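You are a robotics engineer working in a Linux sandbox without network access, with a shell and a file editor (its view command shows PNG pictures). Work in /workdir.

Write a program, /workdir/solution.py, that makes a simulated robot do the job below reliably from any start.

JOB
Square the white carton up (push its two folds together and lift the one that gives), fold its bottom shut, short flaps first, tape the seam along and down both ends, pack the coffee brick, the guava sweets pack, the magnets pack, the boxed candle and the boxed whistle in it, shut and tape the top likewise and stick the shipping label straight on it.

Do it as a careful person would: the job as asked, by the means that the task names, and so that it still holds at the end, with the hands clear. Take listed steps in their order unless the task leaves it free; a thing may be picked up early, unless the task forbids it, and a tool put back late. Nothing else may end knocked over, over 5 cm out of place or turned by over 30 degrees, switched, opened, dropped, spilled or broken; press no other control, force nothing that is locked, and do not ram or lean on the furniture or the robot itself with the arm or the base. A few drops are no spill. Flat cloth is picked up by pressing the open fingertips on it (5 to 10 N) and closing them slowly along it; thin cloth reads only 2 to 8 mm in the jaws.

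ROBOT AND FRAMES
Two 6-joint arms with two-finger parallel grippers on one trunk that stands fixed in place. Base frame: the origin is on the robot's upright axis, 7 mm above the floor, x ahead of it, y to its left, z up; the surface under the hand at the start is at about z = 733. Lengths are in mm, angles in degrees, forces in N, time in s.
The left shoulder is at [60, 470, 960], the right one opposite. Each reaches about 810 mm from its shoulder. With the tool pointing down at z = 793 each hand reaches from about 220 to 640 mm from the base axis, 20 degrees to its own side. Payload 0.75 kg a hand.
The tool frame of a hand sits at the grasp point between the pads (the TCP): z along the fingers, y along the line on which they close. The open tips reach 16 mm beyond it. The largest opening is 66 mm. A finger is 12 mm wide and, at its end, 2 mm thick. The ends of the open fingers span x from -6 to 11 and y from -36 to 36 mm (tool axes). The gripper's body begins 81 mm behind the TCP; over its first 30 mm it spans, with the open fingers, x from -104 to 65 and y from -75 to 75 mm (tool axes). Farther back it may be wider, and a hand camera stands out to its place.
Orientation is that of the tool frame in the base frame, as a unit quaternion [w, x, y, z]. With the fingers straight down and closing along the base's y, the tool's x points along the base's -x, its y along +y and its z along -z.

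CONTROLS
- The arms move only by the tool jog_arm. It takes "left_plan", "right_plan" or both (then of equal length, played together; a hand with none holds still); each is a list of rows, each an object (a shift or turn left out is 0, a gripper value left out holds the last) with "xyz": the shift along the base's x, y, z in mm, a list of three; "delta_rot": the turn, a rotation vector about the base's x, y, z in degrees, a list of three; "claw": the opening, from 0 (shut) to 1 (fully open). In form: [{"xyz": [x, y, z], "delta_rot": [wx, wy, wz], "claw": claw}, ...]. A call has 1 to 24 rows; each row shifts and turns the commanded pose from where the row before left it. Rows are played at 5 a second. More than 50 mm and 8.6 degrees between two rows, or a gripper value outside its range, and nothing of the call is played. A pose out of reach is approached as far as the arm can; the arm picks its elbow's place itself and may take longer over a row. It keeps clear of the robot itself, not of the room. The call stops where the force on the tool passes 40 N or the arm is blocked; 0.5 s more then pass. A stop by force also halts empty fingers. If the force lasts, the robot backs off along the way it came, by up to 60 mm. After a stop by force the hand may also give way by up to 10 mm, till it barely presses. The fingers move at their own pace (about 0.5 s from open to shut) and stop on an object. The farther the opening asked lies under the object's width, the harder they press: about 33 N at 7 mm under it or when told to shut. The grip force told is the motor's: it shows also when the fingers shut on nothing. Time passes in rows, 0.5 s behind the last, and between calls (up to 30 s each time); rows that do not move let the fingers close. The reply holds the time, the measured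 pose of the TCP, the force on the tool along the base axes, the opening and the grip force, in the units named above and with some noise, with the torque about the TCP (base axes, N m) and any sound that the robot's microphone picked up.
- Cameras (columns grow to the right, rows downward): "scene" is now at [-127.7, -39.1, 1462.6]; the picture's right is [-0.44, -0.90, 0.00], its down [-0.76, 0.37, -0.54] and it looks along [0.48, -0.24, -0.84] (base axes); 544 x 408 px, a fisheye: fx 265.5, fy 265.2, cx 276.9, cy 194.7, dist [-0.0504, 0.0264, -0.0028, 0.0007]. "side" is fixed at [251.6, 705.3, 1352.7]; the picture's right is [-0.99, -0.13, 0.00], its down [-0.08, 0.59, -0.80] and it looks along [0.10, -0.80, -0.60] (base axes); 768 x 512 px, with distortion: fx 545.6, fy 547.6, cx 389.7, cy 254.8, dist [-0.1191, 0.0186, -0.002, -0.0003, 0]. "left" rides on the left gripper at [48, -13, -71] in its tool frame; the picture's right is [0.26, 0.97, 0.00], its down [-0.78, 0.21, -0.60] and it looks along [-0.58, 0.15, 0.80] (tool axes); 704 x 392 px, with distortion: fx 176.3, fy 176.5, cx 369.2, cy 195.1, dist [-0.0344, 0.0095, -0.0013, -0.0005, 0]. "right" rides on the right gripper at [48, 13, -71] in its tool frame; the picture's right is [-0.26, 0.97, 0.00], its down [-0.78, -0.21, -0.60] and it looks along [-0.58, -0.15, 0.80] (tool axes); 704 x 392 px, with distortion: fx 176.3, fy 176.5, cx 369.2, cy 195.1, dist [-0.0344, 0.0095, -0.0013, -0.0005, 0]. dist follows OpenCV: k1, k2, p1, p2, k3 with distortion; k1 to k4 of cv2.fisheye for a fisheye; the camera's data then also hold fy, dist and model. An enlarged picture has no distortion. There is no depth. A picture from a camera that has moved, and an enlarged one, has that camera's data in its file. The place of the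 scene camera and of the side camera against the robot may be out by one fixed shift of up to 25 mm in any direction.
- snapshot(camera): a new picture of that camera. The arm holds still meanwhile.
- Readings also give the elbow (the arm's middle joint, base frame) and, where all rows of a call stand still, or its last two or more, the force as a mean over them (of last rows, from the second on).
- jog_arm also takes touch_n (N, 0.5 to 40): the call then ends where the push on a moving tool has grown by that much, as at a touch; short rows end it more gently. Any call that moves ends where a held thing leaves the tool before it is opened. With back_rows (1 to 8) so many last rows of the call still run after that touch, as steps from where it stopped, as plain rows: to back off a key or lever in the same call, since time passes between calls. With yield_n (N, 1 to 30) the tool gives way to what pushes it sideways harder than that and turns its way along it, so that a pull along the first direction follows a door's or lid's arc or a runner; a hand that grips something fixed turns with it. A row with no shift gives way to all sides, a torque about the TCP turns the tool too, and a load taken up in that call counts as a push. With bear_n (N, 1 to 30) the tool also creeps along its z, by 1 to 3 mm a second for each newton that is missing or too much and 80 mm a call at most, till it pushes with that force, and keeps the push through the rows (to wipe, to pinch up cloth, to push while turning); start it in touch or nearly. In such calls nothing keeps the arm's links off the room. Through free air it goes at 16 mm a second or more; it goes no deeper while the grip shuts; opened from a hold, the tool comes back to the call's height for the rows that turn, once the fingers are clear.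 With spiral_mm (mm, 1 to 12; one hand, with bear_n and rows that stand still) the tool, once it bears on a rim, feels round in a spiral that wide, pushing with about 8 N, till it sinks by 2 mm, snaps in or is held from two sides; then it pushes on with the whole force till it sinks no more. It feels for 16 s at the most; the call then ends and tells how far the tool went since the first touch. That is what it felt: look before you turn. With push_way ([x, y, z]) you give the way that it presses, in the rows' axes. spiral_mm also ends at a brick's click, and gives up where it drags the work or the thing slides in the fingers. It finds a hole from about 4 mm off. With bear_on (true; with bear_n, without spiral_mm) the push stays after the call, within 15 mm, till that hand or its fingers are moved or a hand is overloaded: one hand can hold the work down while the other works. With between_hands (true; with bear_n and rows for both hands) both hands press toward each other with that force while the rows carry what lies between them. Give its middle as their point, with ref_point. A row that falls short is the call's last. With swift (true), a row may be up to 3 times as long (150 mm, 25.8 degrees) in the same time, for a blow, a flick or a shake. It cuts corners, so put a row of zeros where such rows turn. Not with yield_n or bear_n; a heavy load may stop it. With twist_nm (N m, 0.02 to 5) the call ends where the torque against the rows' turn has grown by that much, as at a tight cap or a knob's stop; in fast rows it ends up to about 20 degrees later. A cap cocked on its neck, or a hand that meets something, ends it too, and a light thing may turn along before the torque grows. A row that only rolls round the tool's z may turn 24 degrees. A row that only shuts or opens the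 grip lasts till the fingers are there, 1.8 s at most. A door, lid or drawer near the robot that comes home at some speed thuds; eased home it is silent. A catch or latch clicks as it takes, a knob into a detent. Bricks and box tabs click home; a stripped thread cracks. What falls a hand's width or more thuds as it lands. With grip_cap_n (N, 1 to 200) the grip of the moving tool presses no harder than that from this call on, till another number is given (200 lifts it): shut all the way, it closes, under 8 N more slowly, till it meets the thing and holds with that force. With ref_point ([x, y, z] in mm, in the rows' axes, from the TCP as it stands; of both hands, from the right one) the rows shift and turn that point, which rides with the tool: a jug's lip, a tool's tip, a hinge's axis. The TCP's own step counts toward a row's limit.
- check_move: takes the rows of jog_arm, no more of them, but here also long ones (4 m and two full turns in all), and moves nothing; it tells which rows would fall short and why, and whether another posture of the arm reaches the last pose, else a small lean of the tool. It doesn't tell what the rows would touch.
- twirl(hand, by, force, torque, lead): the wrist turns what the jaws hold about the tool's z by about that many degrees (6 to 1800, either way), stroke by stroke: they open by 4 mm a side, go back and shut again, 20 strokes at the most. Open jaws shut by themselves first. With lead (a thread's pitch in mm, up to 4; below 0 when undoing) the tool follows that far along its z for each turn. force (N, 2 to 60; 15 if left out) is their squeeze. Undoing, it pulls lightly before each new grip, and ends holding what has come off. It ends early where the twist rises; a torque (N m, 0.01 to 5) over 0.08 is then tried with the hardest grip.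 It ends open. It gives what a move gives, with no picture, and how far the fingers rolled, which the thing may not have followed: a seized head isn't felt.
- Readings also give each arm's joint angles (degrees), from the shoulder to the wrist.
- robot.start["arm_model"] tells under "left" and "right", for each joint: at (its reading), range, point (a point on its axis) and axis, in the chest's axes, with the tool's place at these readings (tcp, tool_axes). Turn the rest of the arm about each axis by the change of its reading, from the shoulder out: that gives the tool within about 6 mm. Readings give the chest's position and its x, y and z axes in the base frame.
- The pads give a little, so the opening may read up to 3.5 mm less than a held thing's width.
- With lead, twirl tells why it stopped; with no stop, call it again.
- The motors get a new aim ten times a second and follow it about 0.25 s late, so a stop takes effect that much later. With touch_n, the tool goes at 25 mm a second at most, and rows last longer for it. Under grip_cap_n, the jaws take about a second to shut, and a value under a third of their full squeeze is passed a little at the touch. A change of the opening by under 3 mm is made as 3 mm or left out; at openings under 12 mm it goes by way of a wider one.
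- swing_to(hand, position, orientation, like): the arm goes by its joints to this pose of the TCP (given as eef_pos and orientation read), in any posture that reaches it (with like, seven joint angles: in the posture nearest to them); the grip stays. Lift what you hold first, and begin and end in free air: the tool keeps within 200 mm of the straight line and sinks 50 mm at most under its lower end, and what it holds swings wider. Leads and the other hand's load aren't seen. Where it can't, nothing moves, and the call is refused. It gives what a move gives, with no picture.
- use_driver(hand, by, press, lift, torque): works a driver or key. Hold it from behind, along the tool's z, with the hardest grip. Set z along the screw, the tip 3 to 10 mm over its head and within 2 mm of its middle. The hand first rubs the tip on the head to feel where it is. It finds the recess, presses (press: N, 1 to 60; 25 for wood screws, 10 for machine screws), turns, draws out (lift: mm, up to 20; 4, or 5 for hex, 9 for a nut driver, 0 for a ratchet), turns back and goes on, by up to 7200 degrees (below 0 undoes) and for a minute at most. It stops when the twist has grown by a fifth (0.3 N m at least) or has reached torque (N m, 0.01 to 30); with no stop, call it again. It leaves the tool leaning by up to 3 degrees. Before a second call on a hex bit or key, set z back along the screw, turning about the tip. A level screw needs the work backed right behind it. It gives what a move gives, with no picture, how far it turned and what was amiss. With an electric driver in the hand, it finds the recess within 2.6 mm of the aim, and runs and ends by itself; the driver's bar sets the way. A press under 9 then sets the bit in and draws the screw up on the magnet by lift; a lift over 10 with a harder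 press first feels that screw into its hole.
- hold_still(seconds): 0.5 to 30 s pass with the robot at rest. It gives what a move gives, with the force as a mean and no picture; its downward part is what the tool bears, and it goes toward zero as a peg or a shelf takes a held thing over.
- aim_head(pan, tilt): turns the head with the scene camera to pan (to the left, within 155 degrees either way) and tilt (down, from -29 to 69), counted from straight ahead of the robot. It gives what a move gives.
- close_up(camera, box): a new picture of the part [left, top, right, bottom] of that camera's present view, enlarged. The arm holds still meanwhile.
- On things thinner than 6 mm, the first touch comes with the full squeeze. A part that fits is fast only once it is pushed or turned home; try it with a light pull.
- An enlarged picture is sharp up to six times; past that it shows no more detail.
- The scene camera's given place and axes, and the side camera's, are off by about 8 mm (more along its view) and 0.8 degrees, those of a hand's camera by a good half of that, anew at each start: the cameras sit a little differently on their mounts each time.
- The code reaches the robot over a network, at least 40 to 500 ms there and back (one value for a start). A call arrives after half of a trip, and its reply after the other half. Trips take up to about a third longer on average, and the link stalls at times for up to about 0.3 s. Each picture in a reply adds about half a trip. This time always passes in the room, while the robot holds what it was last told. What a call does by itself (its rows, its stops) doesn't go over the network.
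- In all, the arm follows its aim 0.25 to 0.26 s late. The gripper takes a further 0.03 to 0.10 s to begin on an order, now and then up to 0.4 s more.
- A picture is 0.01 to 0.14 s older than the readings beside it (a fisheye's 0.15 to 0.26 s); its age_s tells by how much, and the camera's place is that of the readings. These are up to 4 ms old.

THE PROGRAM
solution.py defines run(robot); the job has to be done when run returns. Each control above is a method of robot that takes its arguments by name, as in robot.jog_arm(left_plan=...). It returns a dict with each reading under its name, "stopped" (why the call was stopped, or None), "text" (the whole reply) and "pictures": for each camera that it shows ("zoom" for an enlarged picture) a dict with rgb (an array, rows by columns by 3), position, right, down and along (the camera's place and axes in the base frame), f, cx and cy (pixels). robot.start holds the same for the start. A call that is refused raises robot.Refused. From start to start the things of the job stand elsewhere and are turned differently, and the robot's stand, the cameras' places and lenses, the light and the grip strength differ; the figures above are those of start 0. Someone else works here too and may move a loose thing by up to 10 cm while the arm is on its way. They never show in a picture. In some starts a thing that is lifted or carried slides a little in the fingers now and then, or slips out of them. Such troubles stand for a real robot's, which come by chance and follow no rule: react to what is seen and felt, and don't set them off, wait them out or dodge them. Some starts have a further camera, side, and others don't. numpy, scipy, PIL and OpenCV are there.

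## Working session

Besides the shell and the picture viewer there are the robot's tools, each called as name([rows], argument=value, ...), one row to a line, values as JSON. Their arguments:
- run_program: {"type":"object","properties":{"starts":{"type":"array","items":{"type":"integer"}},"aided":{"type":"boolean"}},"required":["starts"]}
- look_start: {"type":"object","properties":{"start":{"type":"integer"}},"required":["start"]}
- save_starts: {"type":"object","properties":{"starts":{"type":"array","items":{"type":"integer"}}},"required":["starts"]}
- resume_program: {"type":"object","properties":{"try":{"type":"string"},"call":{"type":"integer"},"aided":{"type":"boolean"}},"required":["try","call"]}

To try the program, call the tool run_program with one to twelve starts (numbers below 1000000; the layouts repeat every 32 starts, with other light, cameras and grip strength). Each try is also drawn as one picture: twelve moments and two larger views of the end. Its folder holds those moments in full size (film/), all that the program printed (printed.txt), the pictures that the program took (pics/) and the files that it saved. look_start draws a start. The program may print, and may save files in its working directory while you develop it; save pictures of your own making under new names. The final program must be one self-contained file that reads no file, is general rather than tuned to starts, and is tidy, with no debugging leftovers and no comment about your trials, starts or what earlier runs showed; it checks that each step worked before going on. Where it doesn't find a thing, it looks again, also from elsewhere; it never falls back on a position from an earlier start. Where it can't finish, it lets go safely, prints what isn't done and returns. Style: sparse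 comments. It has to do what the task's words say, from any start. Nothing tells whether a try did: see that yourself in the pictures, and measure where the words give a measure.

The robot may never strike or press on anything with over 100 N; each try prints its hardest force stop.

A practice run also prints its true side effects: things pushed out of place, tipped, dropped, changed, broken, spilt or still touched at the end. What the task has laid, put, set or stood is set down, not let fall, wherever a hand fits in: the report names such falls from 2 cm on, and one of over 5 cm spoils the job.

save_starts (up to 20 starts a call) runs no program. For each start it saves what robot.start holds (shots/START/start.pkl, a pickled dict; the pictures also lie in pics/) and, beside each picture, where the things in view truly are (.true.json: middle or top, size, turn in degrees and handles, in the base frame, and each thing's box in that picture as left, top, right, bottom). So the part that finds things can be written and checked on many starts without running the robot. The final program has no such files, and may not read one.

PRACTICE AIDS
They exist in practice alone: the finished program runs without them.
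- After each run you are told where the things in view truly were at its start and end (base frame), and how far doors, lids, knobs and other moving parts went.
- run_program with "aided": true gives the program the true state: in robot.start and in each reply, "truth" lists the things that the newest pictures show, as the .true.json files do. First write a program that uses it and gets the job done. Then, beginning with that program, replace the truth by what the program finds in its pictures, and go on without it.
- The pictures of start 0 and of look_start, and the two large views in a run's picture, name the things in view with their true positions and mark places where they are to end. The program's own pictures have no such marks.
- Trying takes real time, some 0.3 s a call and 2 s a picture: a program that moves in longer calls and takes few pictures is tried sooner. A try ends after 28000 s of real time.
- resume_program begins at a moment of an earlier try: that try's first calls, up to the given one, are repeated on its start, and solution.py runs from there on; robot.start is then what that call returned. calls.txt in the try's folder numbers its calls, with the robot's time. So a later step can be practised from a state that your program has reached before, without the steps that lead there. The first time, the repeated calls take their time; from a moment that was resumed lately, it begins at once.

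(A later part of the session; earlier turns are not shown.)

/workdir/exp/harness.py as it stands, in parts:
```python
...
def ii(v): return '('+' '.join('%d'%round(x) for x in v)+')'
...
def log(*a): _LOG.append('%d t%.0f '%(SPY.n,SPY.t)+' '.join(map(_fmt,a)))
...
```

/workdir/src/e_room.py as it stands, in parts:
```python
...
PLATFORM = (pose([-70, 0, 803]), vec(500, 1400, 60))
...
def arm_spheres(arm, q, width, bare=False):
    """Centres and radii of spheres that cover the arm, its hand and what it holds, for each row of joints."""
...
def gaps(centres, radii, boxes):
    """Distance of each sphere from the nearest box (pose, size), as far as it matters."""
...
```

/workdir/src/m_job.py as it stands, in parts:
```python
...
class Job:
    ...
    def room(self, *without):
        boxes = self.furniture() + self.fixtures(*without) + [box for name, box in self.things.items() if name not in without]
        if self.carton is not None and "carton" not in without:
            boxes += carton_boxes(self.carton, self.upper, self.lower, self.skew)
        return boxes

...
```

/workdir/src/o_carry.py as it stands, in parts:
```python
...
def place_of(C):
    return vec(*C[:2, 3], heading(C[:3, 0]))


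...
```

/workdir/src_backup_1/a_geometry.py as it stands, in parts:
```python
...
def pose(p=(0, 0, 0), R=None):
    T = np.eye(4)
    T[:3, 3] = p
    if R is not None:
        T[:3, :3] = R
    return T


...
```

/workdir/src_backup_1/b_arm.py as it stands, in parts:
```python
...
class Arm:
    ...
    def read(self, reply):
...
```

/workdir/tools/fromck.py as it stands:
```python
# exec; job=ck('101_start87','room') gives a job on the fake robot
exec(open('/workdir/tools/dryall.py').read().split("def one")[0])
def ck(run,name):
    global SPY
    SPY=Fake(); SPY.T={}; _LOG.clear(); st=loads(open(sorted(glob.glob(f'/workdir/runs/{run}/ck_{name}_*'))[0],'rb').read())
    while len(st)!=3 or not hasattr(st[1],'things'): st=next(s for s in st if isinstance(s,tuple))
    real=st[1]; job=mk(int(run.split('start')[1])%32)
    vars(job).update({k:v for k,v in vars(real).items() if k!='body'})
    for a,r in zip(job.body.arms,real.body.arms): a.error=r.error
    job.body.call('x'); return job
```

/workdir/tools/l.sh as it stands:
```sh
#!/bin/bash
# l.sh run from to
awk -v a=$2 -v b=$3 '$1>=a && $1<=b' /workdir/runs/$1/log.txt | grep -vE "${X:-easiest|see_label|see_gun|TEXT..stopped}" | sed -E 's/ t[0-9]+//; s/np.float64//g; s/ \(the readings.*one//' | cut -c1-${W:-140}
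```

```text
truly, at the start (base frame, mm): white carton middle [434.0, 76.0, 747.0], turned -78.0 degrees; coffee brick middle [260.0, 247.0, 763.0], turned -95.0 degrees; white carton inside top [390.0, 67.0, 834.0], turned -78.0 degrees; guava sweets pack middle [376.0, 397.0, 760.0], turned 126.0 degrees; magnets pack middle [559.0, 414.0, 757.0], turned 133.0 degrees; boxed candle middle [474.0, 308.0, 764.0], turned 11.0 degrees; boxed whistle middle [365.0, 280.0, 762.0], turned -151.0 degrees; shipping label middle [674.0, -162.0, 821.0], turned -71.0 degrees; white carton front bottom flap middle [342.0, 56.0, 747.0], turned to 0.0 degrees (shut 90.0, open 0.0); white carton back bottom flap middle [378.0, -110.0, 757.0], turned to 0.0 degrees (shut 90.0, open 0.0); white carton left bottom flap middle [338.0, 92.0, 754.0], turned to 0.0 degrees (shut 90.0, open 0.0); white carton back wall middle [470.0, -90.0, 757.0], turned to 178.0 degrees (shut 90.0, open 0.0); white carton left wall middle [426.0, 111.0, 754.0], turned to 2.0 degrees (shut 90.0, open 0.0); white carton front top flap middle [525.0, 96.0, 747.0], turned to 0.0 degrees (shut 90.0, open 0.0); white carton back top flap middle [561.0, -70.0, 757.0], turned to 0.0 degrees (shut 90.0, open 0.0); white carton left top flap middle [514.0, 130.0, 754.0], turned to 0.0 degrees (shut 90.0, open 0.0)
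truly, at the end (base frame, mm): white carton middle [435.0, -58.0, 798.0], turned -76.0 degrees; coffee brick middle [374.0, -16.0, 771.0], turned 106.0 degrees; white carton inside top [351.0, -79.0, 753.0], turned -76.0 degrees; guava sweets pack middle [399.0, -128.0, 768.0], turned -77.0 degrees; magnets pack middle [373.0, -20.0, 801.0], turned 106.0 degrees; boxed candle middle [304.0, -37.0, 772.0], turned -77.0 degrees; boxed whistle middle [324.0, -131.0, 770.0], turned -76.0 degrees; shipping label middle [314.0, -92.0, 850.0], turned 14.0 degrees; red tape gun middle [435.0, -354.0, 774.0], turned 14.0 degrees; white carton right top flap middle [369.0, -159.0, 845.0], turned to 89.9 degrees (shut 90.0, open 0.0); white carton right wall middle [380.0, -200.0, 798.0], turned to 87.8 degrees (shut 90.0, open 0.0)
truly, parts that move: white carton front bottom flap turns from 90 (shut) to 0 (open) degrees: 0 at the start, -1.9 to 90.3 on the way, 90 at the end; white carton back bottom flap turns from 90 (shut) to 0 (open) degrees: 0 at the start, -1.3 to 90.3 on the way, 90 at the end; white carton left bottom flap turns from 90 (shut) to 0 (open) degrees: 0 at the start, 0 to 94.9 on the way, 89.7 at the end; white carton back wall turns from 90 (shut) to 0 (open) degrees: 178 at the start, 83.1 to 178 on the way, 92.2 at the end; white carton left wall turns from 90 (shut) to 0 (open) degrees: 2 at the start, 2 to 96.9 on the way, 87.8 at the end; white carton front top flap turns from 90 (shut) to 0 (open) degrees: 0 at the start, -0.9 to 90.3 on the way, 90.2 at the end; white carton back top flap turns from 90 (shut) to 0 (open) degrees: 0 at the start, -0.7 to 90.3 on the way, 90.2 at the end; white carton left top flap turns from 90 (shut) to 0 (open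) degrees: 0 at the start, -0.5 to 95.1 on the way, 89.9 at the end

start 212: the program ran to its end; ended at 1324 s after 616 calls; force stops 0; side effects: none; picture: runs/132_start212/film.png
truly, at the start (base frame, mm): white carton middle [378.0, 31.0, 737.0], turned -87.0 degrees; coffee brick middle [221.0, 313.0, 753.0], turned -93.0 degrees; white carton inside top [333.0, 28.0, 823.0], turned -87.0 degrees; guava sweets pack middle [391.0, 402.0, 750.0], turned 105.0 degrees; magnets pack middle [347.0, 297.0, 747.0], turned -7.0 degrees; boxed candle middle [566.0, 318.0, 754.0], turned -45.0 degrees; boxed whistle middle [580.0, 218.0, 752.0], turned -71.0 degrees; shipping label middle [600.0, -158.0, 810.0], turned -68.0 degrees; white carton front bottom flap middle [284.0, 26.0, 737.0], turned to 0.0 degrees (shut 90.0, open 0.0); white carton left bottom flap middle [286.0, 61.0, 744.0], turned to 0.0 degrees (shut 90.0, open 0.0); white carton left wall middle [376.0, 66.0, 744.0], turned to 2.0 degrees (shut 90.0, open 0.0); white carton back bottom flap middle [293.0, -144.0, 746.0], turned to 0.0 degrees (shut 90.0, open 0.0); white carton back wall middle [387.0, -139.0, 746.0], turned to 178.0 degrees (shut 90.0, open 0.0); white carton left top flap middle [466.0, 71.0, 744.0], turned to 0.0 degrees (shut 90.0, open 0.0); white carton front top flap middle [472.0, 36.0, 737.0], turned to 0.0 degrees (shut 90.0, open 0.0); white carton back top flap middle [481.0, -134.0, 746.0], turned to 0.0 degrees (shut 90.0, open 0.0)
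truly, at the end (base frame, mm): white carton middle [443.0, -15.0, 787.0], turned -70.0 degrees; coffee brick middle [376.0, 20.0, 760.0], turned 110.0 degrees; white carton inside top [361.0, -45.0, 743.0], turned -70.0 degrees; guava sweets pack middle [416.0, -88.0, 757.0], turned -71.0 degrees; boxed candle middle [302.0, -10.0, 761.0], turned 105.0 degrees; boxed whistle middle [342.0, -98.0, 759.0], turned -69.0 degrees; shipping label middle [328.0, -63.0, 840.0], turned 20.0 degrees; red tape gun middle [487.0, -353.0, 764.0], turned -6.0 degrees
truly, parts that move: white carton front bottom flap turns from 90 (shut) to 0 (open) degrees: 0 at the start, -2.2 to 90.3 on the way, 90 at the end; white carton left bottom flap turns from 90 (shut) to 0 (open) degrees: 0 at the start, 0 to 96.1 on the way, 89.7 at the end; white carton left wall turns from 90 (shut) to 0 (open) degrees: 2 at the start, 2 to 96 on the way, 87.7 at the end; white carton back bottom flap turns from 90 (shut) to 0 (open) degrees: 0 at the start, 0 to 90.3 on the way, 90 at the end; white carton back wall turns from 90 (shut) to 0 (open) degrees: 178 at the start, 84 to 178 on the way, 92.3 at the end; white carton left top flap turns from 90 (shut) to 0 (open) degrees: 0 at the start, 0 to 94.8 on the way, 90 at the end; white carton front top flap turns from 90 (shut) to 0 (open) degrees: 0 at the start, -2.4 to 90.3 on the way, 90.2 at the end; white carton back top flap turns from 90 (shut) to 0 (open) degrees: 0 at the start, -0.8 to 90.3 on the way, 90.3 at the end

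start 213: the program ran to its end; ended at 1246 s after 645 calls; force stops 0; side effects: none; picture: runs/132_start213/film.png
truly, at the start (base frame, mm): white carton middle [391.0, 68.0, 733.0], turned -98.0 degrees; coffee brick middle [323.0, 245.0, 749.0], turned 175.0 degrees; white carton inside top [347.0, 75.0, 820.0], turned -98.0 degrees; guava sweets pack middle [274.0, 395.0, 746.0], turned -53.0 degrees; magnets pack middle [401.0, 388.0, 743.0], turned 34.0 degrees; boxed candle middle [526.0, 245.0, 750.0], turned 12.0 degrees; boxed whistle middle [583.0, 33.0, 748.0], turned -5.0 degrees; shipping label middle [589.0, -177.0, 806.0], turned -127.0 degrees; red tape gun middle [417.0, -395.0, 760.0], turned 2.0 degrees; white carton left wall middle [396.0, 103.0, 740.0], turned to 2.0 degrees (shut 90.0, open 0.0); white carton left bottom flap middle [307.0, 116.0, 740.0], turned to 0.0 degrees (shut 90.0, open 0.0); white carton left top flap middle [485.0, 89.0, 740.0], turned to 0.0 degrees (shut 90.0, open 0.0); white carton front bottom flap middle [298.0, 82.0, 733.0], turned to 0.0 degrees (shut 90.0, open 0.0); white carton front top flap middle [484.0, 54.0, 733.0], turned to 0.0 degrees (shut 90.0, open 0.0); leaflet middle [742.0, 125.0, 864.0], turned -93.0 degrees
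truly, at the end (base frame, mm): white carton middle [422.0, 162.0, 784.0], turned -67.0 degrees; coffee brick middle [352.0, 196.0, 756.0], turned 114.0 degrees; white carton inside top [342.0, 128.0, 739.0], turned -67.0 degrees; guava sweets pack middle [396.0, 91.0, 753.0], turned 112.0 degrees; magnets pack middle [354.0, 190.0, 786.0], turned -67.0 degrees; boxed candle middle [288.0, 164.0, 757.0], turned -67.0 degrees; boxed whistle middle [327.0, 74.0, 755.0], turned -58.0 degrees; shipping label middle [310.0, 108.0, 836.0], turned 22.0 degrees; red tape gun middle [416.0, -400.0, 760.0], turned 3.0 degrees; white carton left top flap middle [315.0, 199.0, 830.0], turned to 89.9 degrees (shut 90.0, open 0.0); white carton left wall middle [297.0, 238.0, 784.0], turned to 87.8 degrees (shut 90.0, open 0.0); white carton front top flap middle [383.0, 145.0, 834.0], turned to 90.2 degrees (shut 90.0, open 0.0)
truly, parts that move: white carton left wall turns from 90 (shut) to 0 (open) degrees: 2 at the start, 2 to 94 on the way, 87.8 at the end; white carton left bottom flap turns from 90 (shut) to 0 (open) degrees: 0 at the start, 0 to 94.3 on the way, 89.7 at the end; white carton left top flap turns from 90 (shut) to 0 (open) degrees: 0 at the start, -1.2 to 92.7 on the way, 89.9 at the end; white carton front bottom flap turns from 90 (shut) to 0 (open) degrees: 0 at the start, -2.6 to 90.3 on the way, 90 at the end; white carton front top flap turns from 90 (shut) to 0 (open) degrees: 0 at the start, -2 to 90.3 on the way, 90.2 at the end; white carton right top flap turns from 90 (shut) to 0 (open) degrees: -0 at the start, -3.7 to 121.7 on the way, 89.9 at the end; white carton right wall turns from 90 (shut) to 0 (open) degrees: 2 at the start, 2 to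 93.9 on the way, 87.8 at the end; white carton back top flap turns from 90 (shut) to 0 (open) degrees: 0 at the start, -0.7 to 90.3 on the way, 90.2 at the end

start 214: the program ran to its end; ended at 1356 s after 657 calls; force stops 0; side effects: none; picture: runs/132_start214/film.png
truly, at the start (base frame, mm): coffee brick middle [273.0, 204.0, 768.0], turned -102.0 degrees; white carton inside top [383.0, -27.0, 838.0], turned -93.0 degrees; guava sweets pack middle [392.0, 288.0, 765.0], turned 140.0 degrees; magnets pack middle [436.0, 171.0, 762.0], turned 114.0 degrees; boxed candle middle [539.0, 291.0, 769.0], turned -97.0 degrees; boxed whistle middle [613.0, 75.0, 767.0], turned -148.0 degrees; shipping label middle [666.0, -241.0, 825.0], turned -82.0 degrees; white carton front bottom flap middle [334.0, -25.0, 751.0], turned to 0.0 degrees (shut 90.0, open 0.0); white carton left bottom flap middle [340.0, 10.0, 758.0], turned to 0.0 degrees (shut 90.0, open 0.0); white carton left wall middle [430.0, 6.0, 758.0], turned to 2.0 degrees (shut 90.0, open 0.0); white carton back bottom flap middle [326.0, -195.0, 761.0], turned to 0.0 degrees (shut 90.0, open 0.0); white carton back wall middle [420.0, -199.0, 761.0], turned to 178.0 degrees (shut 90.0, open 0.0); white carton right bottom flap middle [328.0, -230.0, 754.0], turned to -0.0 degrees (shut 90.0, open 0.0); white carton right wall middle [418.0, -235.0, 754.0], turned to 2.0 degrees (shut 90.0, open 0.0); white carton left top flap middle [519.0, 1.0, 758.0], turned to 0.0 degrees (shut 90.0, open 0.0); white carton front top flap middle [522.0, -34.0, 751.0], turned to 0.0 degrees (shut 90.0, open 0.0)
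truly, at the end (base frame, mm): white carton middle [452.0, -53.0, 802.0], turned -70.0 degrees; coffee brick middle [387.0, -20.0, 775.0], turned 110.0 degrees; white carton inside top [370.0, -82.0, 757.0], turned -70.0 degrees; guava sweets pack middle [426.0, -126.0, 772.0], turned -69.0 degrees; magnets pack middle [388.0, -23.0, 805.0], turned -69.0 degrees; boxed candle middle [320.0, -47.0, 776.0], turned 111.0 degrees; boxed whistle middle [353.0, -137.0, 774.0], turned -69.0 degrees; shipping label middle [331.0, -98.0, 855.0], turned 20.0 degrees; red tape gun middle [533.0, -443.0, 779.0], turned 10.0 degrees; white carton right top flap middle [396.0, -159.0, 849.0], turned to 89.9 degrees (shut 90.0, open 0.0); white carton right wall middle [412.0, -200.0, 802.0], turned to 87.7 degrees (shut 90.0, open 0.0)
truly, parts that move: white carton front bottom flap turns from 90 (shut) to 0 (open) degrees: 0 at the start, -2.5 to 90.2 on the way, 90 at the end; white carton left bottom flap turns from 90 (shut) to 0 (open) degrees: 0 at the start, 0 to 91.6 on the way, 89.7 at the end; white carton left wall turns from 90 (shut) to 0 (open) degrees: 2 at the start, 2 to 95.6 on the way, 87.7 at the end; white carton back bottom flap turns from 90 (shut) to 0 (open) degrees: 0 at the start, -1 to 90.3 on the way, 90 at the end; white carton back wall turns from 90 (shut) to 0 (open) degrees: 178 at the start, 84.4 to 178 on the way, 92.3 at the end; white carton right bottom flap turns from 90 (shut) to 0 (open) degrees: -0 at the start, -0 to 123.7 on the way, 89.7 at the end; white carton right wall turns from 90 (shut) to 0 (open) degrees: 2 at the start, 2 to 95.6 on the way, 87.7 at the end; white carton left top flap turns from 90 (shut) to 0 (open)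 degrees: 0 at the start, -0.9 to 94.5 on the way, 89.9 at the end

start 215: the program ran to its end; ended at 1349 s after 633 calls; force stops 0; side effects: none; picture: runs/132_start215/film.png
truly, at the start (base frame, mm): white carton middle [384.0, -21.0, 740.0], turned -101.0 degrees; coffee brick middle [410.0, 253.0, 756.0], turned -165.0 degrees; white carton inside top [340.0, -12.0, 827.0], turned -101.0 degrees; guava sweets pack middle [661.0, 194.0, 753.0], turned -116.0 degrees; magnets pack middle [513.0, 206.0, 750.0], turned 174.0 degrees; boxed candle middle [547.0, -100.0, 757.0], turned 70.0 degrees; boxed whistle middle [467.0, 124.0, 755.0], turned -26.0 degrees; shipping label middle [551.0, -283.0, 814.0], turned -101.0 degrees; white carton left bottom flap middle [302.0, 31.0, 747.0], turned to 0.0 degrees (shut 90.0, open 0.0); white carton left wall middle [390.0, 14.0, 747.0], turned to 2.0 degrees (shut 90.0, open 0.0); white carton front bottom flap middle [292.0, -2.0, 740.0], turned to 0.0 degrees (shut 90.0, open 0.0); white carton left top flap middle [479.0, -3.0, 747.0], turned to 0.0 degrees (shut 90.0, open 0.0); white carton back bottom flap middle [259.0, -169.0, 750.0], turned to 0.0 degrees (shut 90.0, open 0.0); white carton back wall middle [351.0, -187.0, 750.0], turned to 178.0 degrees (shut 90.0, open 0.0); white carton front top flap middle [476.0, -39.0, 740.0], turned to 0.0 degrees (shut 90.0, open 0.0); white carton back top flap middle [443.0, -205.0, 750.0], turned to 0.0 degrees (shut 90.0, open 0.0)
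truly, at the end (base frame, mm): white carton middle [428.0, -16.0, 791.0], turned -69.0 degrees; coffee brick middle [363.0, 20.0, 763.0], turned 111.0 degrees; white carton inside top [347.0, -48.0, 746.0], turned -69.0 degrees; guava sweets pack middle [401.0, -88.0, 760.0], turned 110.0 degrees; magnets pack middle [362.0, 16.0, 793.0], turned -69.0 degrees; boxed candle middle [293.0, -9.0, 764.0], turned 111.0 degrees; boxed whistle middle [330.0, -99.0, 762.0], turned -63.0 degrees; shipping label middle [309.0, -68.0, 843.0], turned 21.0 degrees; red tape gun middle [362.0, -444.0, 767.0], turned -2.0 degrees
truly, parts that move: white carton left bottom flap turns from 90 (shut) to 0 (open) degrees: 0 at the start, 0 to 93.4 on the way, 89.7 at the end; white carton left wall turns from 90 (shut) to 0 (open) degrees: 2 at the start, 2 to 94.4 on the way, 88.1 at the end; white carton front bottom flap turns from 90 (shut) to 0 (open) degrees: 0 at the start, -2.7 to 90.3 on the way, 90 at the end; white carton left top flap turns from 90 (shut) to 0 (open) degrees: 0 at the start, -0.2 to 92.7 on the way, 89.9 at the end; white carton back bottom flap turns from 90 (shut) to 0 (open) degrees: 0 at the start, -1 to 90.3 on the way, 90 at the end; white carton back wall turns from 90 (shut) to 0 (open) degrees: 178 at the start, 85.6 to 178 on the way, 91.9 at the end; white carton front top flap turns from 90 (shut) to 0 (open) degrees: 0 at the start, -1.5 to 90.3 on the way, 90.2 at the end; white carton back top flap turns from 90 (shut) to 0 (open) degrees: 0 at the start, -0.4 to 90.3 on the way, 90.2 at the end
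```

```bash
cd /workdir; cat tools/t.sh; bash tools/t.sh 132
```

```text
#!/bin/bash
for d in /workdir/runs/$1_start*; do o=$(grep "TROUBLE\|GAVE" $d/log.txt | sed -E 's/ t[0-9]+ TROUBLE//; s/; the commanded pose is now the measured one//; s/ \(the readings are from after the stop\)//; s/:[0-9]+//g; s/>line>move//' | cut -c1-${W:-150}); [ -n "$o" ] && echo "== ${d##*start}" && echo "$o"; done
== 204
453 a move was stopped in row 6 (right hand): the held thing left the tool fill>pack_one>pick
711 the tape does not cover the seam and both ends tape_seam
== 205
504 a move was stopped in row 7 (left hand): the arm was blocked shut_flaps>fold_flaps>sweep>move
534 a move was stopped in row 7 (left hand): the arm was blocked shut_flaps>fold_flaps>sweep>move
553 a move was stopped in row 24 (right hand): the force on the tool passed its limit at 44 N shut_flaps>bring>lift_carton>carry>fly>travel>move
570 a move was stopped in row 24 (right hand): the force on the tool passed its limit at 40 N shut_flaps>bring>lift_carton>carry>fly>travel>move
== 208
87 a move was stopped in row 6 (left hand): the held thing left the tool make_room>move_aside>pick
== 209
343 a move was stopped in row 6 (left hand): the held thing left the tool fill>pack_one>pick
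444 a move was stopped in row 6 (left hand): the held thing left the tool fill>pack_one>move_aside>pick
```

```bash
cd /workdir && grep "magnets" runs/132_start212/log.txt | tail -3 | cut -c1-200; echo; W=190 X='easiest|see_label|see_gun|see_thing' bash tools/l.sh 132_start205 486 600; cat src/p_flaps.py
```

```text
398 t841 picked magnets pack 49.10 [-0.8 -0.5  0.   0.1 -0.1 -0.1]
405 t853 see_held 37/39 magnets p (3 -1 -1; -1.2) slid (1 0 1 0 -3 0)
409 t864 magnets pack  in K (55 -32 2) want (55 -32 12) yaw 0.07 tilt 0 e (0 0 -5 1 0 0) 58.10 carton (-1 1 0)

486 see_carton 95/105 at (318 -112 113) err (2 0 0 0) skew -1 (39 0 42 1) W88 B[90 90? 90? 90?] T[39 41 0 0]
493 see_carton 55/65 at (318 -111 113) err (1 0 0 1) skew -1 (95 -1 97 1) W88 B[90 90? 90 90] T[95 98 0 0]
500 see_carton 73/84 at (318 -111 113) err (1 0 0 1) skew -1 (89 65 89 1) W88 B[90 90? 90? 90] T[88 89 0 67]
504 TEXT ['stopped in row 7 (left hand): the arm was blocked; the commanded pose is now the measured one']
504 TROUBLE a move was stopped in row 7 (left hand): the arm was blocked; the commanded pose is now the measured one shut_flaps:2720>fold_flaps:1954>sweep:1913>move:336
510 see_carton 84/94 at (313 -108 107) err (2 0 0 0) skew -0 (88 38 89 35) W88 B[90 90 90? 90?] T[88 88 32 42]
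517 see_carton 89/102 at (313 -108 107) err (1 1 0 0) skew -1 (88 38 89 35) W88 B[90? 90? 90? 90?] T[88? 88 32? 42]
523 see_carton 84/96 at (313 -108 107) err (2 0 0 0) skew -1 (89 38 89 35) W88 B[90 90? 90 90] T[88 88? 32 42]
530 see_carton 77/92 at (312 -108 107) err (2 0 0 0) skew -1 (89 69 89 35) W88 B[90 90? 90? 90?] T[88 89 32 68]
534 TEXT ['stopped in row 7 (left hand): the arm was blocked; the commanded pose is now the measured one']
534 TROUBLE a move was stopped in row 7 (left hand): the arm was blocked; the commanded pose is now the measured one shut_flaps:2720>fold_flaps:1954>sweep:1913>move:336
540 see_carton 80/94 at (309 -105 105) err (3 0 0 0) skew -0 (89 77 89 36) W89 B[90 90 90? 90?] T[88 88 32 42]
547 see_carton 79/95 at (309 -105 105) err (3 0 0 0) skew -0 (89 78 89 36) W89 B[90? 90? 90? 90?] T[88? 88 32? 42]
553 TEXT ['stopped in row 24 (right hand): the force on the tool passed its limit at 44 N']
553 TROUBLE a move was stopped in row 24 (right hand): the force on the tool passed its limit at 44 N shut_flaps:2719>bring:1850>lift_carton:1738>carry:1719>fly:1348>travel:844>move:336
559 see_carton 86/96 at (309 -105 105) err (2 0 0 0) skew -0 (88 39 88 36) W89 B[90 90 90? 90?] T[88 88 32? 42?]
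564 see_carton 86/96 at (309 -105 104) err (2 0 0 0) skew -0 (88 38 88 36) W89 B[90? 90? 90? 90?] T[88? 88 32? 42]
570 TEXT ['stopped in row 24 (right hand): the force on the tool passed its limit at 40 N']
570 TROUBLE a move was stopped in row 24 (right hand): the force on the tool passed its limit at 40 N shut_flaps:2719>bring:1850>lift_carton:1738>carry:1719>fly:1348>travel:844>move:336
576 see_carton 86/96 at (309 -105 105) err (3 0 0 0) skew -0 (88 38 88 36) W89 B[90 90 90? 90?] T[88 88 32? 42?]
581 see_carton 85/96 at (309 -105 105) err (2 0 0 1) skew -0 (88 38 88 36) W89 B[90? 90? 90? 90?] T[88? 88 32? 42]
587 see_carton 84/96 at (309 -105 105) err (2 0 0 1) skew -0 (88 38 88 36) W89 B[90 90? 90 90] T[88 88? 32 42]
594 see_carton 77/94 at (308 -105 104) err (2 0 0 0) skew -1 (89 69 89 35) W88 B[90 90? 90? 90?] T[88 89 32 68]
# ---------------------------------------------------------------- folding the upper flaps

CREASED = 39


def on_flap(k, fold, place, end=1):
    """A point in the carton's frame, given as (off the flap's outer face, along its hinge, from its hinge)."""
    return apply(hinge(k, end) @ pose(R=ry(-fold)), vec(*place) + BOARD / 2 * X)


def short_flap_push(side, lean, fold, off=0):
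    point = on_flap(1 - side, fold, (off, -22 * side, np.interp(fold, [90, 110], [68, 76])))
    return fingertip(point, ry(side * lean) @ rx(-20) @ rz(-90) @ DOWN, 33 * side)


def left_flap_pull(fold, off=0):
    return fingertip(on_flap(0, fold, (off, -38, np.interp(fold, [40, 90], [70, 60]))), ry(-30) @ rx(-8) @ rz(-90) @ DOWN, 33)


def long_flap_pinch(side, pitch, fold, back=0, beyond=0):
    """The left hand takes the near long flap by its left edge, the right hand the far one by its right edge."""
    crease = pose([0, side * HALF_WIDTH, HALF_HEIGHT], rx(side * fold))
    return backed(crease @ fingertip([side * 88, 0, 60 + beyond], pointing(90 + 90 * side, pitch)), back)


def near_flap_push(fold, off=0):
    return fingertip(on_flap(1, fold, (off, -60, 53)), pointing(180, 58), -33)


def crease_short_flaps(job):
    """Both at once, so that the carton stays where it is."""
    body = job.body

    def way(arm, more):
        lean, folds = 32 + 4 * arm.side + more, np.linspace(job.upper[1 - arm.side], 90, 16)
        before = short_flap_push(arm.side, lean, folds[0], 15)
        pushes = [short_flap_push(arm.side, lean, fold) for fold in folds]
        return [job.carton @ T for T in from_above(before, 45) + pushes + [shifted(pushes[-1], 100 * Z)]]

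    ways = {a: easiest(a, partial(way, a), [(-7, 0, 8)], job.room("carton"), OPENING, enough=9) for a in body.arms}
    job.fly(*[(a, q, OPENING) for a, (_, q) in ways.items()])
    job.see_carton()
    body.play(*[stroke(a, through([a.target, *way(a, *choice)], 14)) for a, (choice, _) in ways.items()])
    job.upper[::2] = 47
    job.see_carton()


def fold_flaps(job):
    """Folds the short flaps, then the long ones, and leaves them creased."""
    body, (left, right) = job.body, job.body.arms
    near, right_flap_push = partial(long_flap_pinch, 1, 10), partial(short_flap_push, -1, 10)

    def far_way(pitch):
        return [job.carton @ long_flap_pinch(-1, pitch, *at) for at in ((first[3], 8, 42), first[3:], (35,), (70,), (70, 70))]

    def sweep(arm, way, start, end, push=None):
        folds = np.linspace(start, end, int(abs(end - start) / 5.5) + 2)
        body.play(stroke(arm, [frames[arm] @ way(a) for a in folds], push=push), learn=False)

    def line(arm, *poses, step=12):
        body.line(arm, *[frames[arm] @ T for T in poses], step=step)

    def fly(*goals):
        job.fly(*[(arm, [job.carton @ T for T in poses], width) for arm, poses, width in goals])
        job.see_carton()
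        frames.update({arm: job.carton for arm, _, _ in goals})

    def pinch(arm, T):
        line(arm, T)
        body.grip(arm, 0, grip_cap_n=200)
        if not 1 < arm.width < 9:
            raise Failed(f"the {arm.name} hand missed its flap")

    if job.upper[0] < 32:
        crease_short_flaps(job)
    first, frames = np.maximum(job.upper - [15, 0, 15, 0], 0), {}
    to_near = left, [near(first[1], 70), near(first[1]), near(35), near(70)], 50
    to_short = right, [shifted(right_flap_push(first[2], 15), 45 * Z), right_flap_push(90), left_flap_pull(first[0], 14), left_flap_pull(95)], OPENING
    fly(to_near, *[to_short] * int(first[1] < 25))
    pinch(left, near(first[1]))
    if first[1] < 25:
        line(right, right_flap_push(first[2], 15))
        sweep(right, right_flap_push, first[2], 122)
        line(right, shifted(right_flap_push(122), 140 * Z), *from_above(left_flap_pull(first[0], 14), 30), step=25)
        sweep(right, left_flap_pull, first[0], 102)
        job.upper[::2] = 95
        job.see_carton(by=fit_flaps)
        if job.upper[::2].min() < 55:
            raise Failed("a short flap stands open")
        sweep(left, near, first[1], 36)
        line(right, shifted(left_flap_pull(95), vec(-20, -5, 60)), shifted(left_flap_pull(95), vec(-70, -10, 135)), step=25)
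    sweep(left, near, max(first[1], 36), 70)
    job.upper[:3] = 89, 68, 89
    (pitch,), q = easiest(right, far_way, [(10, 18, 25)], job.room("carton"), 50, enough=9)
    job.fly((right, q, 50))
    far, frames[right] = partial(long_flap_pinch, -1, pitch), job.see_carton()
    pinch(right, far(first[3]))
    sweep(right, far, first[3], 70)
    sweep(left, near, 70, 45)
    body.grip(left, 20)
    line(left, near(45, 70))
    job.upper[1::2] = 35, 69
    fly((left, [near_flap_push(30, 25), near_flap_push(30), near_flap_push(60), near_flap_push(90)], OPENING))
    line(left, near_flap_push(30, 5))
    sweep(left, near_flap_push, 30, 68)
    body.grip(right, 14)
    line(right, far(70, 70))
    sweep(left, near_flap_push, 68, 90, pushing(-12 * Z))
    trace_flaps(job, "shut")
    line(left, shifted(near_flap_push(90), 100 * Z), step=15)
    job.upper[1::2] = 48
    job.see_carton(left, right, by=fit_flaps)
    if job.upper.min() < CREASED:
        raise Failed("the long flaps spring open too far")
```

```bash
cd /workdir && W=190 X='easiest|see_label|see_gun|see_thing' bash tools/l.sh 132_start204 660 715; grep " tape (" runs/132_start204/log.txt | cut -c1-200
```

```text
666 see_carton 91/117 at (412 -134 112) err (0 0 1 1) skew -0 (89 89 89 90) W88 B[90 90? 90? 90] T[90 89? 90 90]
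666 SLID (17 -24 0) 9.55
667 aim (-161 0 -55) read (-161 -1 -52) true (-158 2 -55) F (-1 1 4) 11.80 (0 0 -1)
671 see_held_gun 93/110 roller err (-1 -1 0) slid (-5 2 -1 -2 1 0) 11.80
672 aim (-138 0 -55) read (-140 3 -59) true (-140 7 -60) F (-3 -4 -5) 11.80 (0 0 -1)
673 TEXT ['heard: rip']
673 aim (-128 0 -22) read (-128 8 -32) true (-135 15 -36) F (-6 0 -10) 12.20 (0 0 -1)
674 aim (-128 0 -8) read (-128 8 -19) true (-135 14 -23) F (-7 0 -10) 12.20 (0 0 -1)
676 aim (-106 0 26) read (-104 4 19) true (-107 12 19) F (-3 5 -4) 11.80 (0 0 -1)
680 see_held_gun 69/94 roller err (3 -3 -1) slid (-2 -4 -1 0 1 0) 11.80
681 aim (-106 0 12) read (-104 3 11) true (-102 6 12) F (0 0 -1) 11.80 (0 0 -1)
682 TEXT ['heard: snap, rip']
682 aim (-106 0 12) read (-104 3 10) true (-102 6 11) F (1 -4 10) 11.80 (0 0 -1)
683 TEXT ['heard: rip, rip']
683 aim (-35 0 12) read (-38 2 10) true (-34 3 12) F (-4 4 5) 11.80 (0 0 -1)
688 TEXT ['heard: rip, rip, rip']
689 TEXT ['heard: rip']
689 aim (120 0 12) read (118 4 10) true (122 3 11) F (-5 4 2) 11.80 (0 0 -1)
691 aim (142 -5 -12) read (145 -4 -11) true (148 -2 -11) F (-8 5 -3) 11.80 (0 0 -1)
692 TEXT ['heard: rip']
692 aim (136 -5 -18) read (133 -2 -27) true (137 -1 -27) F (5 -4 -4) 11.80 (0 0 -1)
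693 TEXT ['heard: rip, rip']
693 aim (134 -5 -42) read (132 -2 -45) true (136 -2 -45) F (-3 4 -2) 12.00 (0 0 -1)
694 aim (132 -5 -42) read (132 0 -48) true (139 0 -50) F (13 -6 -7) 12.00 (0 0 -1)
695 TEXT ['heard: snap']
695 aim (132 -5 -42) read (134 1 -51) true (138 1 -51) F (10 -3 -7) 12.00 (0 0 -1)
696 aim (161 -5 70) read (164 -2 64) true (167 -1 64) F (6 -6 -5) 11.80 (0 0 -1)
708 see_carton 56/77 at (413 -134 112) err (1 0 0 1) skew -0 (89 89 89 91) W88 B[90? 90 90? 90?] T[90 90 90 90]
711 tape (41 42 41 41 41 41 40 40 39 38 35 33 0 0 33 37) (6 18 20 22 26 30 34 37 39 40 40 39 0 0 47 47) (44 45 45 45 44 44 43 41 38 30 26 23 0 0 0 0)
711 TROUBLE the tape does not cover the seam and both ends tape_seam:2744
358 t775 tape (41 42 41 41 42 42 42 40 40 39 37 34 0 0 42 39) (20 17 19 24 29 34 36 38 40 41 41 40 0 0 47 46) (43 42 44 46 45 48 47 23 -1 -1 0 0 49 49 0 0)
711 t1542 tape (41 42 41 41 41 41 40 40 39 38 35 33 0 0 33 37) (6 18 20 22 26 30 34 37 39 40 40 39 0 0 47 47) (44 45 45 45 44 44 43 41 38 30 26 23 0 0 0 0)
823 t1802 tape (42 41 41 41 41 40 40 39 39 37 34 31 0 0 33 37) (16 28 29 31 32 34 35 36 37 39 38 37 0 0 47 46) (44 44 43 44 44 44 43 42 42 42 41 39 49 49 0 0)
```

```bash
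cd /workdir && ls runs/132_start205 | grep ck_; W=190 X='see_label|see_gun|see_thing|TEXT|see_carton' bash tools/l.sh 132_start205 480 600; cat > /tmp/a.py <<'E'
exec(open('/workdir/tools/fromck.py').read())
job=ck('132_start205','pack')
left,right=job.body.arms
print(job.table, job.places, left.error, right.error, place_of(job.gun), place_of(job.label))
tr=pickle.load(open('/workdir/runs/132_start205/trace.pkl','rb'))
for n,k,r,kw in tr:
    if (494<=n<=506 or 548<=n<=555 or 568<=n<=571 or 594<n<602) and 'left_eef_pos' in r:
        o=[]
        for a in job.body.arms:
            a.read(r)
            g=gaps(*arm_spheres(a,a.q,a.width),[job.platform]); g2=gaps(*arm_spheres(a,a.read_q,a.width),[PLATFORM])
            g3=[round(gaps(*arm_spheres(a,a.q,a.width),[b]).min()) for b in job.room('carton')]
            o.append(f"{ii(a.pose[:3,3])} q{ii(a.read_q)} F{ii(a.force)} pl {g.min():.0f}/{g.argmin()} read {g2.min():.0f} {g3}" if a.name+'_plan' in kw else '')
        print(n,k,len(kw.get('left_plan') or kw.get('right_plan') or []),*o)
E
python3 /tmp/a.py
```

```text
ck_flip_325.pkl
ck_fold1_196.pkl
ck_fold2_614.pkl
ck_label_765.pkl
ck_pack_467.pkl
ck_room_89.pkl
ck_square_139.pkl
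ck_stand_155.pkl
ck_survey_45.pkl
ck_tape1_300.pkl
ck_tape2_709.pkl
ck_tidy_767.pkl
kp_0764_see_stuck_label.pkl
496 easiest right (25,) 6.45 (16 30 88 -115 -84 62) 
504 TROUBLE a move was stopped in row 7 (left hand): the arm was blocked; the commanded pose is now the measured one shut_flaps:2720>fold_flaps:1954>sweep:1913>move:336
526 easiest right (25,) 5.36 (14 13 126 -95 -67 7) gap 10 at 6/8 box(176 128 58) sph37
534 TROUBLE a move was stopped in row 7 (left hand): the arm was blocked; the commanded pose is now the measured one shut_flaps:2720>fold_flaps:1954>sweep:1913>move:336
549 easiest left (45,) -30.22 (51 45 131 -29 -82 47) gap -12 at 4/5 box(500 1400 60) sph42
549 easiest right (30,) -33.87 (2 47 114 72 89 -131) gap -32 at 1/5 box(176 128 58) sph43
553 TROUBLE a move was stopped in row 24 (right hand): the force on the tool passed its limit at 44 N shut_flaps:2719>bring:1850>lift_carton:1738>carry:1719>fly:1348>travel:844>move:336
566 easiest left (45,) -30.22 (50 45 131 -30 -82 47) gap -12 at 4/5 box(500 1400 60) sph42
566 easiest right (30,) -33.85 (2 47 114 72 89 -132) gap -32 at 4/5 box(176 128 58) sph43
570 TROUBLE a move was stopped in row 24 (right hand): the force on the tool passed its limit at 40 N shut_flaps:2719>bring:1850>lift_carton:1738>carry:1719>fly:1348>travel:844>move:336
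590 easiest right (25,) 10.39 (15 10 130 -92 -65 4) 
747.8020828236415 {'squaring': (366, 20, 78), 'work': (315, -110, 112.28571428571429), 'packing': (315, 3.0, 97)} [-0.79 -0.17 -0.14  2.8   0.8  -0.76] [ 1.3   0.32 -0.52 -4.23  1.54  1.65] [ 344.38 -377.48    7.1 ] [ 534.02 -187.86   -4.06]
494 jog_arm 9 (232 -36 906) q(71 28 124 -7 -55 38) F(1 -4 4) pl 35/43 read 35 [60, 35, 60, 60, 60, 60, 60, 60] 
495 jog_arm 8  (383 -133 975) q(34 13 96 36 59 0) F(-1 1 -5) pl 60/49 read 60 [60, 60, 60, 60, 60, 60, 60, 60]
496 jog_arm 9 (256 -26 875) q(65 37 122 -16 -67 75) F(-1 2 4) pl 21/42 read 16 [54, 21, 60, 60, 60, 60, 60, 60] 
497 jog_arm 13  (592 -207 1038) q(27 16 91 -12 17 21) F(-6 -2 -1) pl 60/49 read 60 [60, 60, 60, 60, 60, 60, 60, 60]
498 swing_to 0  
499 jog_arm 15  (440 -179 966) q(14 30 88 -111 -86 60) F(-8 -2 0) pl 60/49 read 60 [60, 60, 60, 60, 60, 60, 60, 60]
501 jog_arm 5  (437 -169 921) q(15 34 90 -110 -83 54) F(2 0 1) pl 60/49 read 60 [60, 60, 60, 60, 60, 60, 60, 60]
502 jog_arm 3  (437 -169 920) q(15 34 90 -110 -83 55) F(-3 -1 4) pl 60/49 read 60 [60, 60, 60, 60, 60, 60, 60, 60]
503 jog_arm 15  (378 -194 887) q(12 31 126 -76 -80 -47) F(3 0 22) pl 60/49 read 60 [60, 60, 60, 60, 60, 60, 60, 22]
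504 jog_arm 7 (248 -28 886) q(68 31 123 -9 -57 60) F(-1 0 0) pl 34/43 read 33 [60, 34, 60, 60, 60, 60, 60, 60] 
505 hold_still 0  
506 jog_arm 3 (248 -29 890) q(68 31 123 -9 -58 59) F(-2 1 5) pl 35/43 read 34 [60, 35, 60, 60, 60, 60, 60, 60] 
550 jog_arm 14 (484 323 987) q(22 -4 121 -20 17 30) F(1 0 3) pl 60/49 read 60 [60, 60, 60, 60, 60, 60, 60, 60] 
551 swing_to 0  
552 jog_arm 19 (269 62 812) q(51 46 131 -32 -83 48) F(0 2 4) pl 18/42 read 3 [9, 18, 60, 60, 60, 60, 60, 60] 
553 jog_arm 24  (369 -270 842) q(0 42 114 77 89 -130) F(-1 0 6) pl 60/49 read 60 [51, 60, 60, 60, 60, 60, 35, -7]
554 hold_still 0  
555 jog_arm 3 (269 62 812) q(51 46 131 -33 -83 48) F(-1 -1 0) pl 18/42 read 3 [9, 18, 60, 60, 60, 60, 60, 60] 
568 swing_to 0  
569 jog_arm 19 (270 63 812) q(51 45 131 -33 -83 48) F(-1 3 5) pl 20/43 read 5 [9, 20, 60, 60, 60, 60, 60, 60] 
570 jog_arm 24  (366 -270 842) q(0 42 114 77 89 -133) F(-2 -1 7) pl 60/49 read 60 [49, 60, 60, 60, 60, 60, 32, -9]
571 hold_still 0  
595 jog_arm 5  (379 -191 907) q(15 20 126 -84 -66 -3) F(-4 -2 1) pl 60/49 read 60 [60, 60, 60, 60, 60, 60, 60, 60]
596 jog_arm 3  (379 -191 906) q(15 20 126 -84 -66 -2) F(-6 -2 2) pl 60/49 read 60 [60, 60, 60, 60, 60, 60, 60, 60]
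597 jog_arm 9  (359 -197 887) q(15 27 136 -63 -78 -55) F(6 -8 25) pl 60/49 read 60 [60, 60, 60, 60, 60, 60, 60, 25]
598 jog_arm 7 (246 -14 896) q(62 30 125 -27 -60 57) F(1 3 0) pl 35/43 read 32 [60, 35, 60, 60, 60, 60, 60, 60] 
599 jog_arm 3 (244 -15 896) q(62 30 125 -27 -60 57) F(3 -3 -4) pl 35/43 read 32 [60, 35, 60, 60, 60, 60, 60, 60] 
600 jog_arm 7 (235 55 905) q(56 22 139 -32 -67 55) F(2 -4 -5) pl 42/43 read 42 [60, 42, 60, 60, 60, 60, 60, 60] 
601 jog_arm 17 (404 38 979) q(50 14 114 -25 -18 49) F(-3 5 1) pl 60/49 read 60 [60, 60, 60, 60, 60, 60, 60, 60] 
```

```bash
cd /workdir && cat > /tmp/a.py <<'E'
import glob,re,pickle,numpy as np
for f in sorted(glob.glob('runs/1[0-3][0-9]_start*/log.txt')):
    L=open(f).read().split('\n'); ck=''
    for i,l in enumerate(L):
        if 'CHECKPOINT' in l: ck=l.split()[3]
        if 'easiest' in l:
            s=float(re.search(r'\) (-?[\d.]+) \(',l)[1])
            if s<-6: 
                nxt=next((m for m in L[i:i+6] if 'TROUBLE' in m),'')
                print(f.split('/')[1],'after',ck,re.sub(r' t\d+','',l)[:110],'TROUBLE' if nxt else '')
E
python3 /tmp/a.py | tail -50; grep -l "arm was blocked" runs/1[0-3]*/log.txt | wc -l;  grep  "TROUBLE.*arm was blocked" runs/1[0-3]*/log.txt | sed -E 's/a move was stopped in//; s/; the commanded pose is now the measured one//' | cut -c1-200
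```

```text
122_start154 after square 161 easiest right (105,) -15.29 (-1 54 86 -109 -94 53) gap -6 at 0/15 box(128 24 48) sph43 
128_start194 after fold1 394 easiest right (-12, 0) -9.05 (-15 -15 130 158 -58 -16)  
128_start194 after fold2 698 easiest right (12, 0) -9.27 (-37 1 113 -167 -82 -52)  
132_start204 after pack 593 easiest right (10,) -7.37 (12 52 60 -104 -96 66) gap 3 at 9/10 box(144 120 76) sph37 
132_start205 after pack 549 easiest left (45,) -30.22 (51 45 131 -29 -82 47) gap -12 at 4/5 box(500 1400 60) sph42 TROUBLE
132_start205 after pack 549 easiest right (30,) -33.87 (2 47 114 72 89 -131) gap -32 at 1/5 box(176 128 58) sph43 TROUBLE
132_start205 after pack 566 easiest left (45,) -30.22 (50 45 131 -30 -82 47) gap -12 at 4/5 box(500 1400 60) sph42 TROUBLE
132_start205 after pack 566 easiest right (30,) -33.85 (2 47 114 72 89 -132) gap -32 at 4/5 box(176 128 58) sph43 TROUBLE
2
runs/122_start155/log.txt:463 t926 TROUBLE  row 7 (left hand): the arm was blocked shut_flaps:2688>fold_flaps:1940>sweep:1899>move:336
runs/132_start205/log.txt:504 t1124 TROUBLE  row 7 (left hand): the arm was blocked shut_flaps:2720>fold_flaps:1954>sweep:1913>move:336
runs/132_start205/log.txt:534 t1191 TROUBLE  row 7 (left hand): the arm was blocked shut_flaps:2720>fold_flaps:1954>sweep:1913>move:336
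```

```bash
cd /workdir && grep -n "class Failed" -A12 src/a_geometry.py && ls runs | sed 's/_start.*//' | sort -un | tr '\n' ' '
```

```text
19:class Failed(Exception):
20-    pass
21-
22-
23-def succeeds(action):
24-    with suppress(Failed):
25-        action()
26-        return True
27-    return False
28-
29-
30-def vec(*values):
31-    return np.array(values, float)
003 004 005 006 007 008 009 010 011 012 013 014 015 016 017 018 019 020 021 022 023 024 025 026 027 028 029 030 031 032 033 034 035 036 037 038 039 040 041 042 043 044 045 046 047 048 049 050 051 052 053 054 055 056 057 058 059 060 061 062 063 064 065 066 067 068 069 070 071 072 073 074 075 076 077 078 079 080 081 082 083 084 085 086 087 088 089 090 091 092 093 094 095 096 097 098 099 100 101 102 103 104 105 106 107 108 109 110 115 116 117 118 119 120 121 122 123 124 125 126 127 128 129 130 131 132 
```

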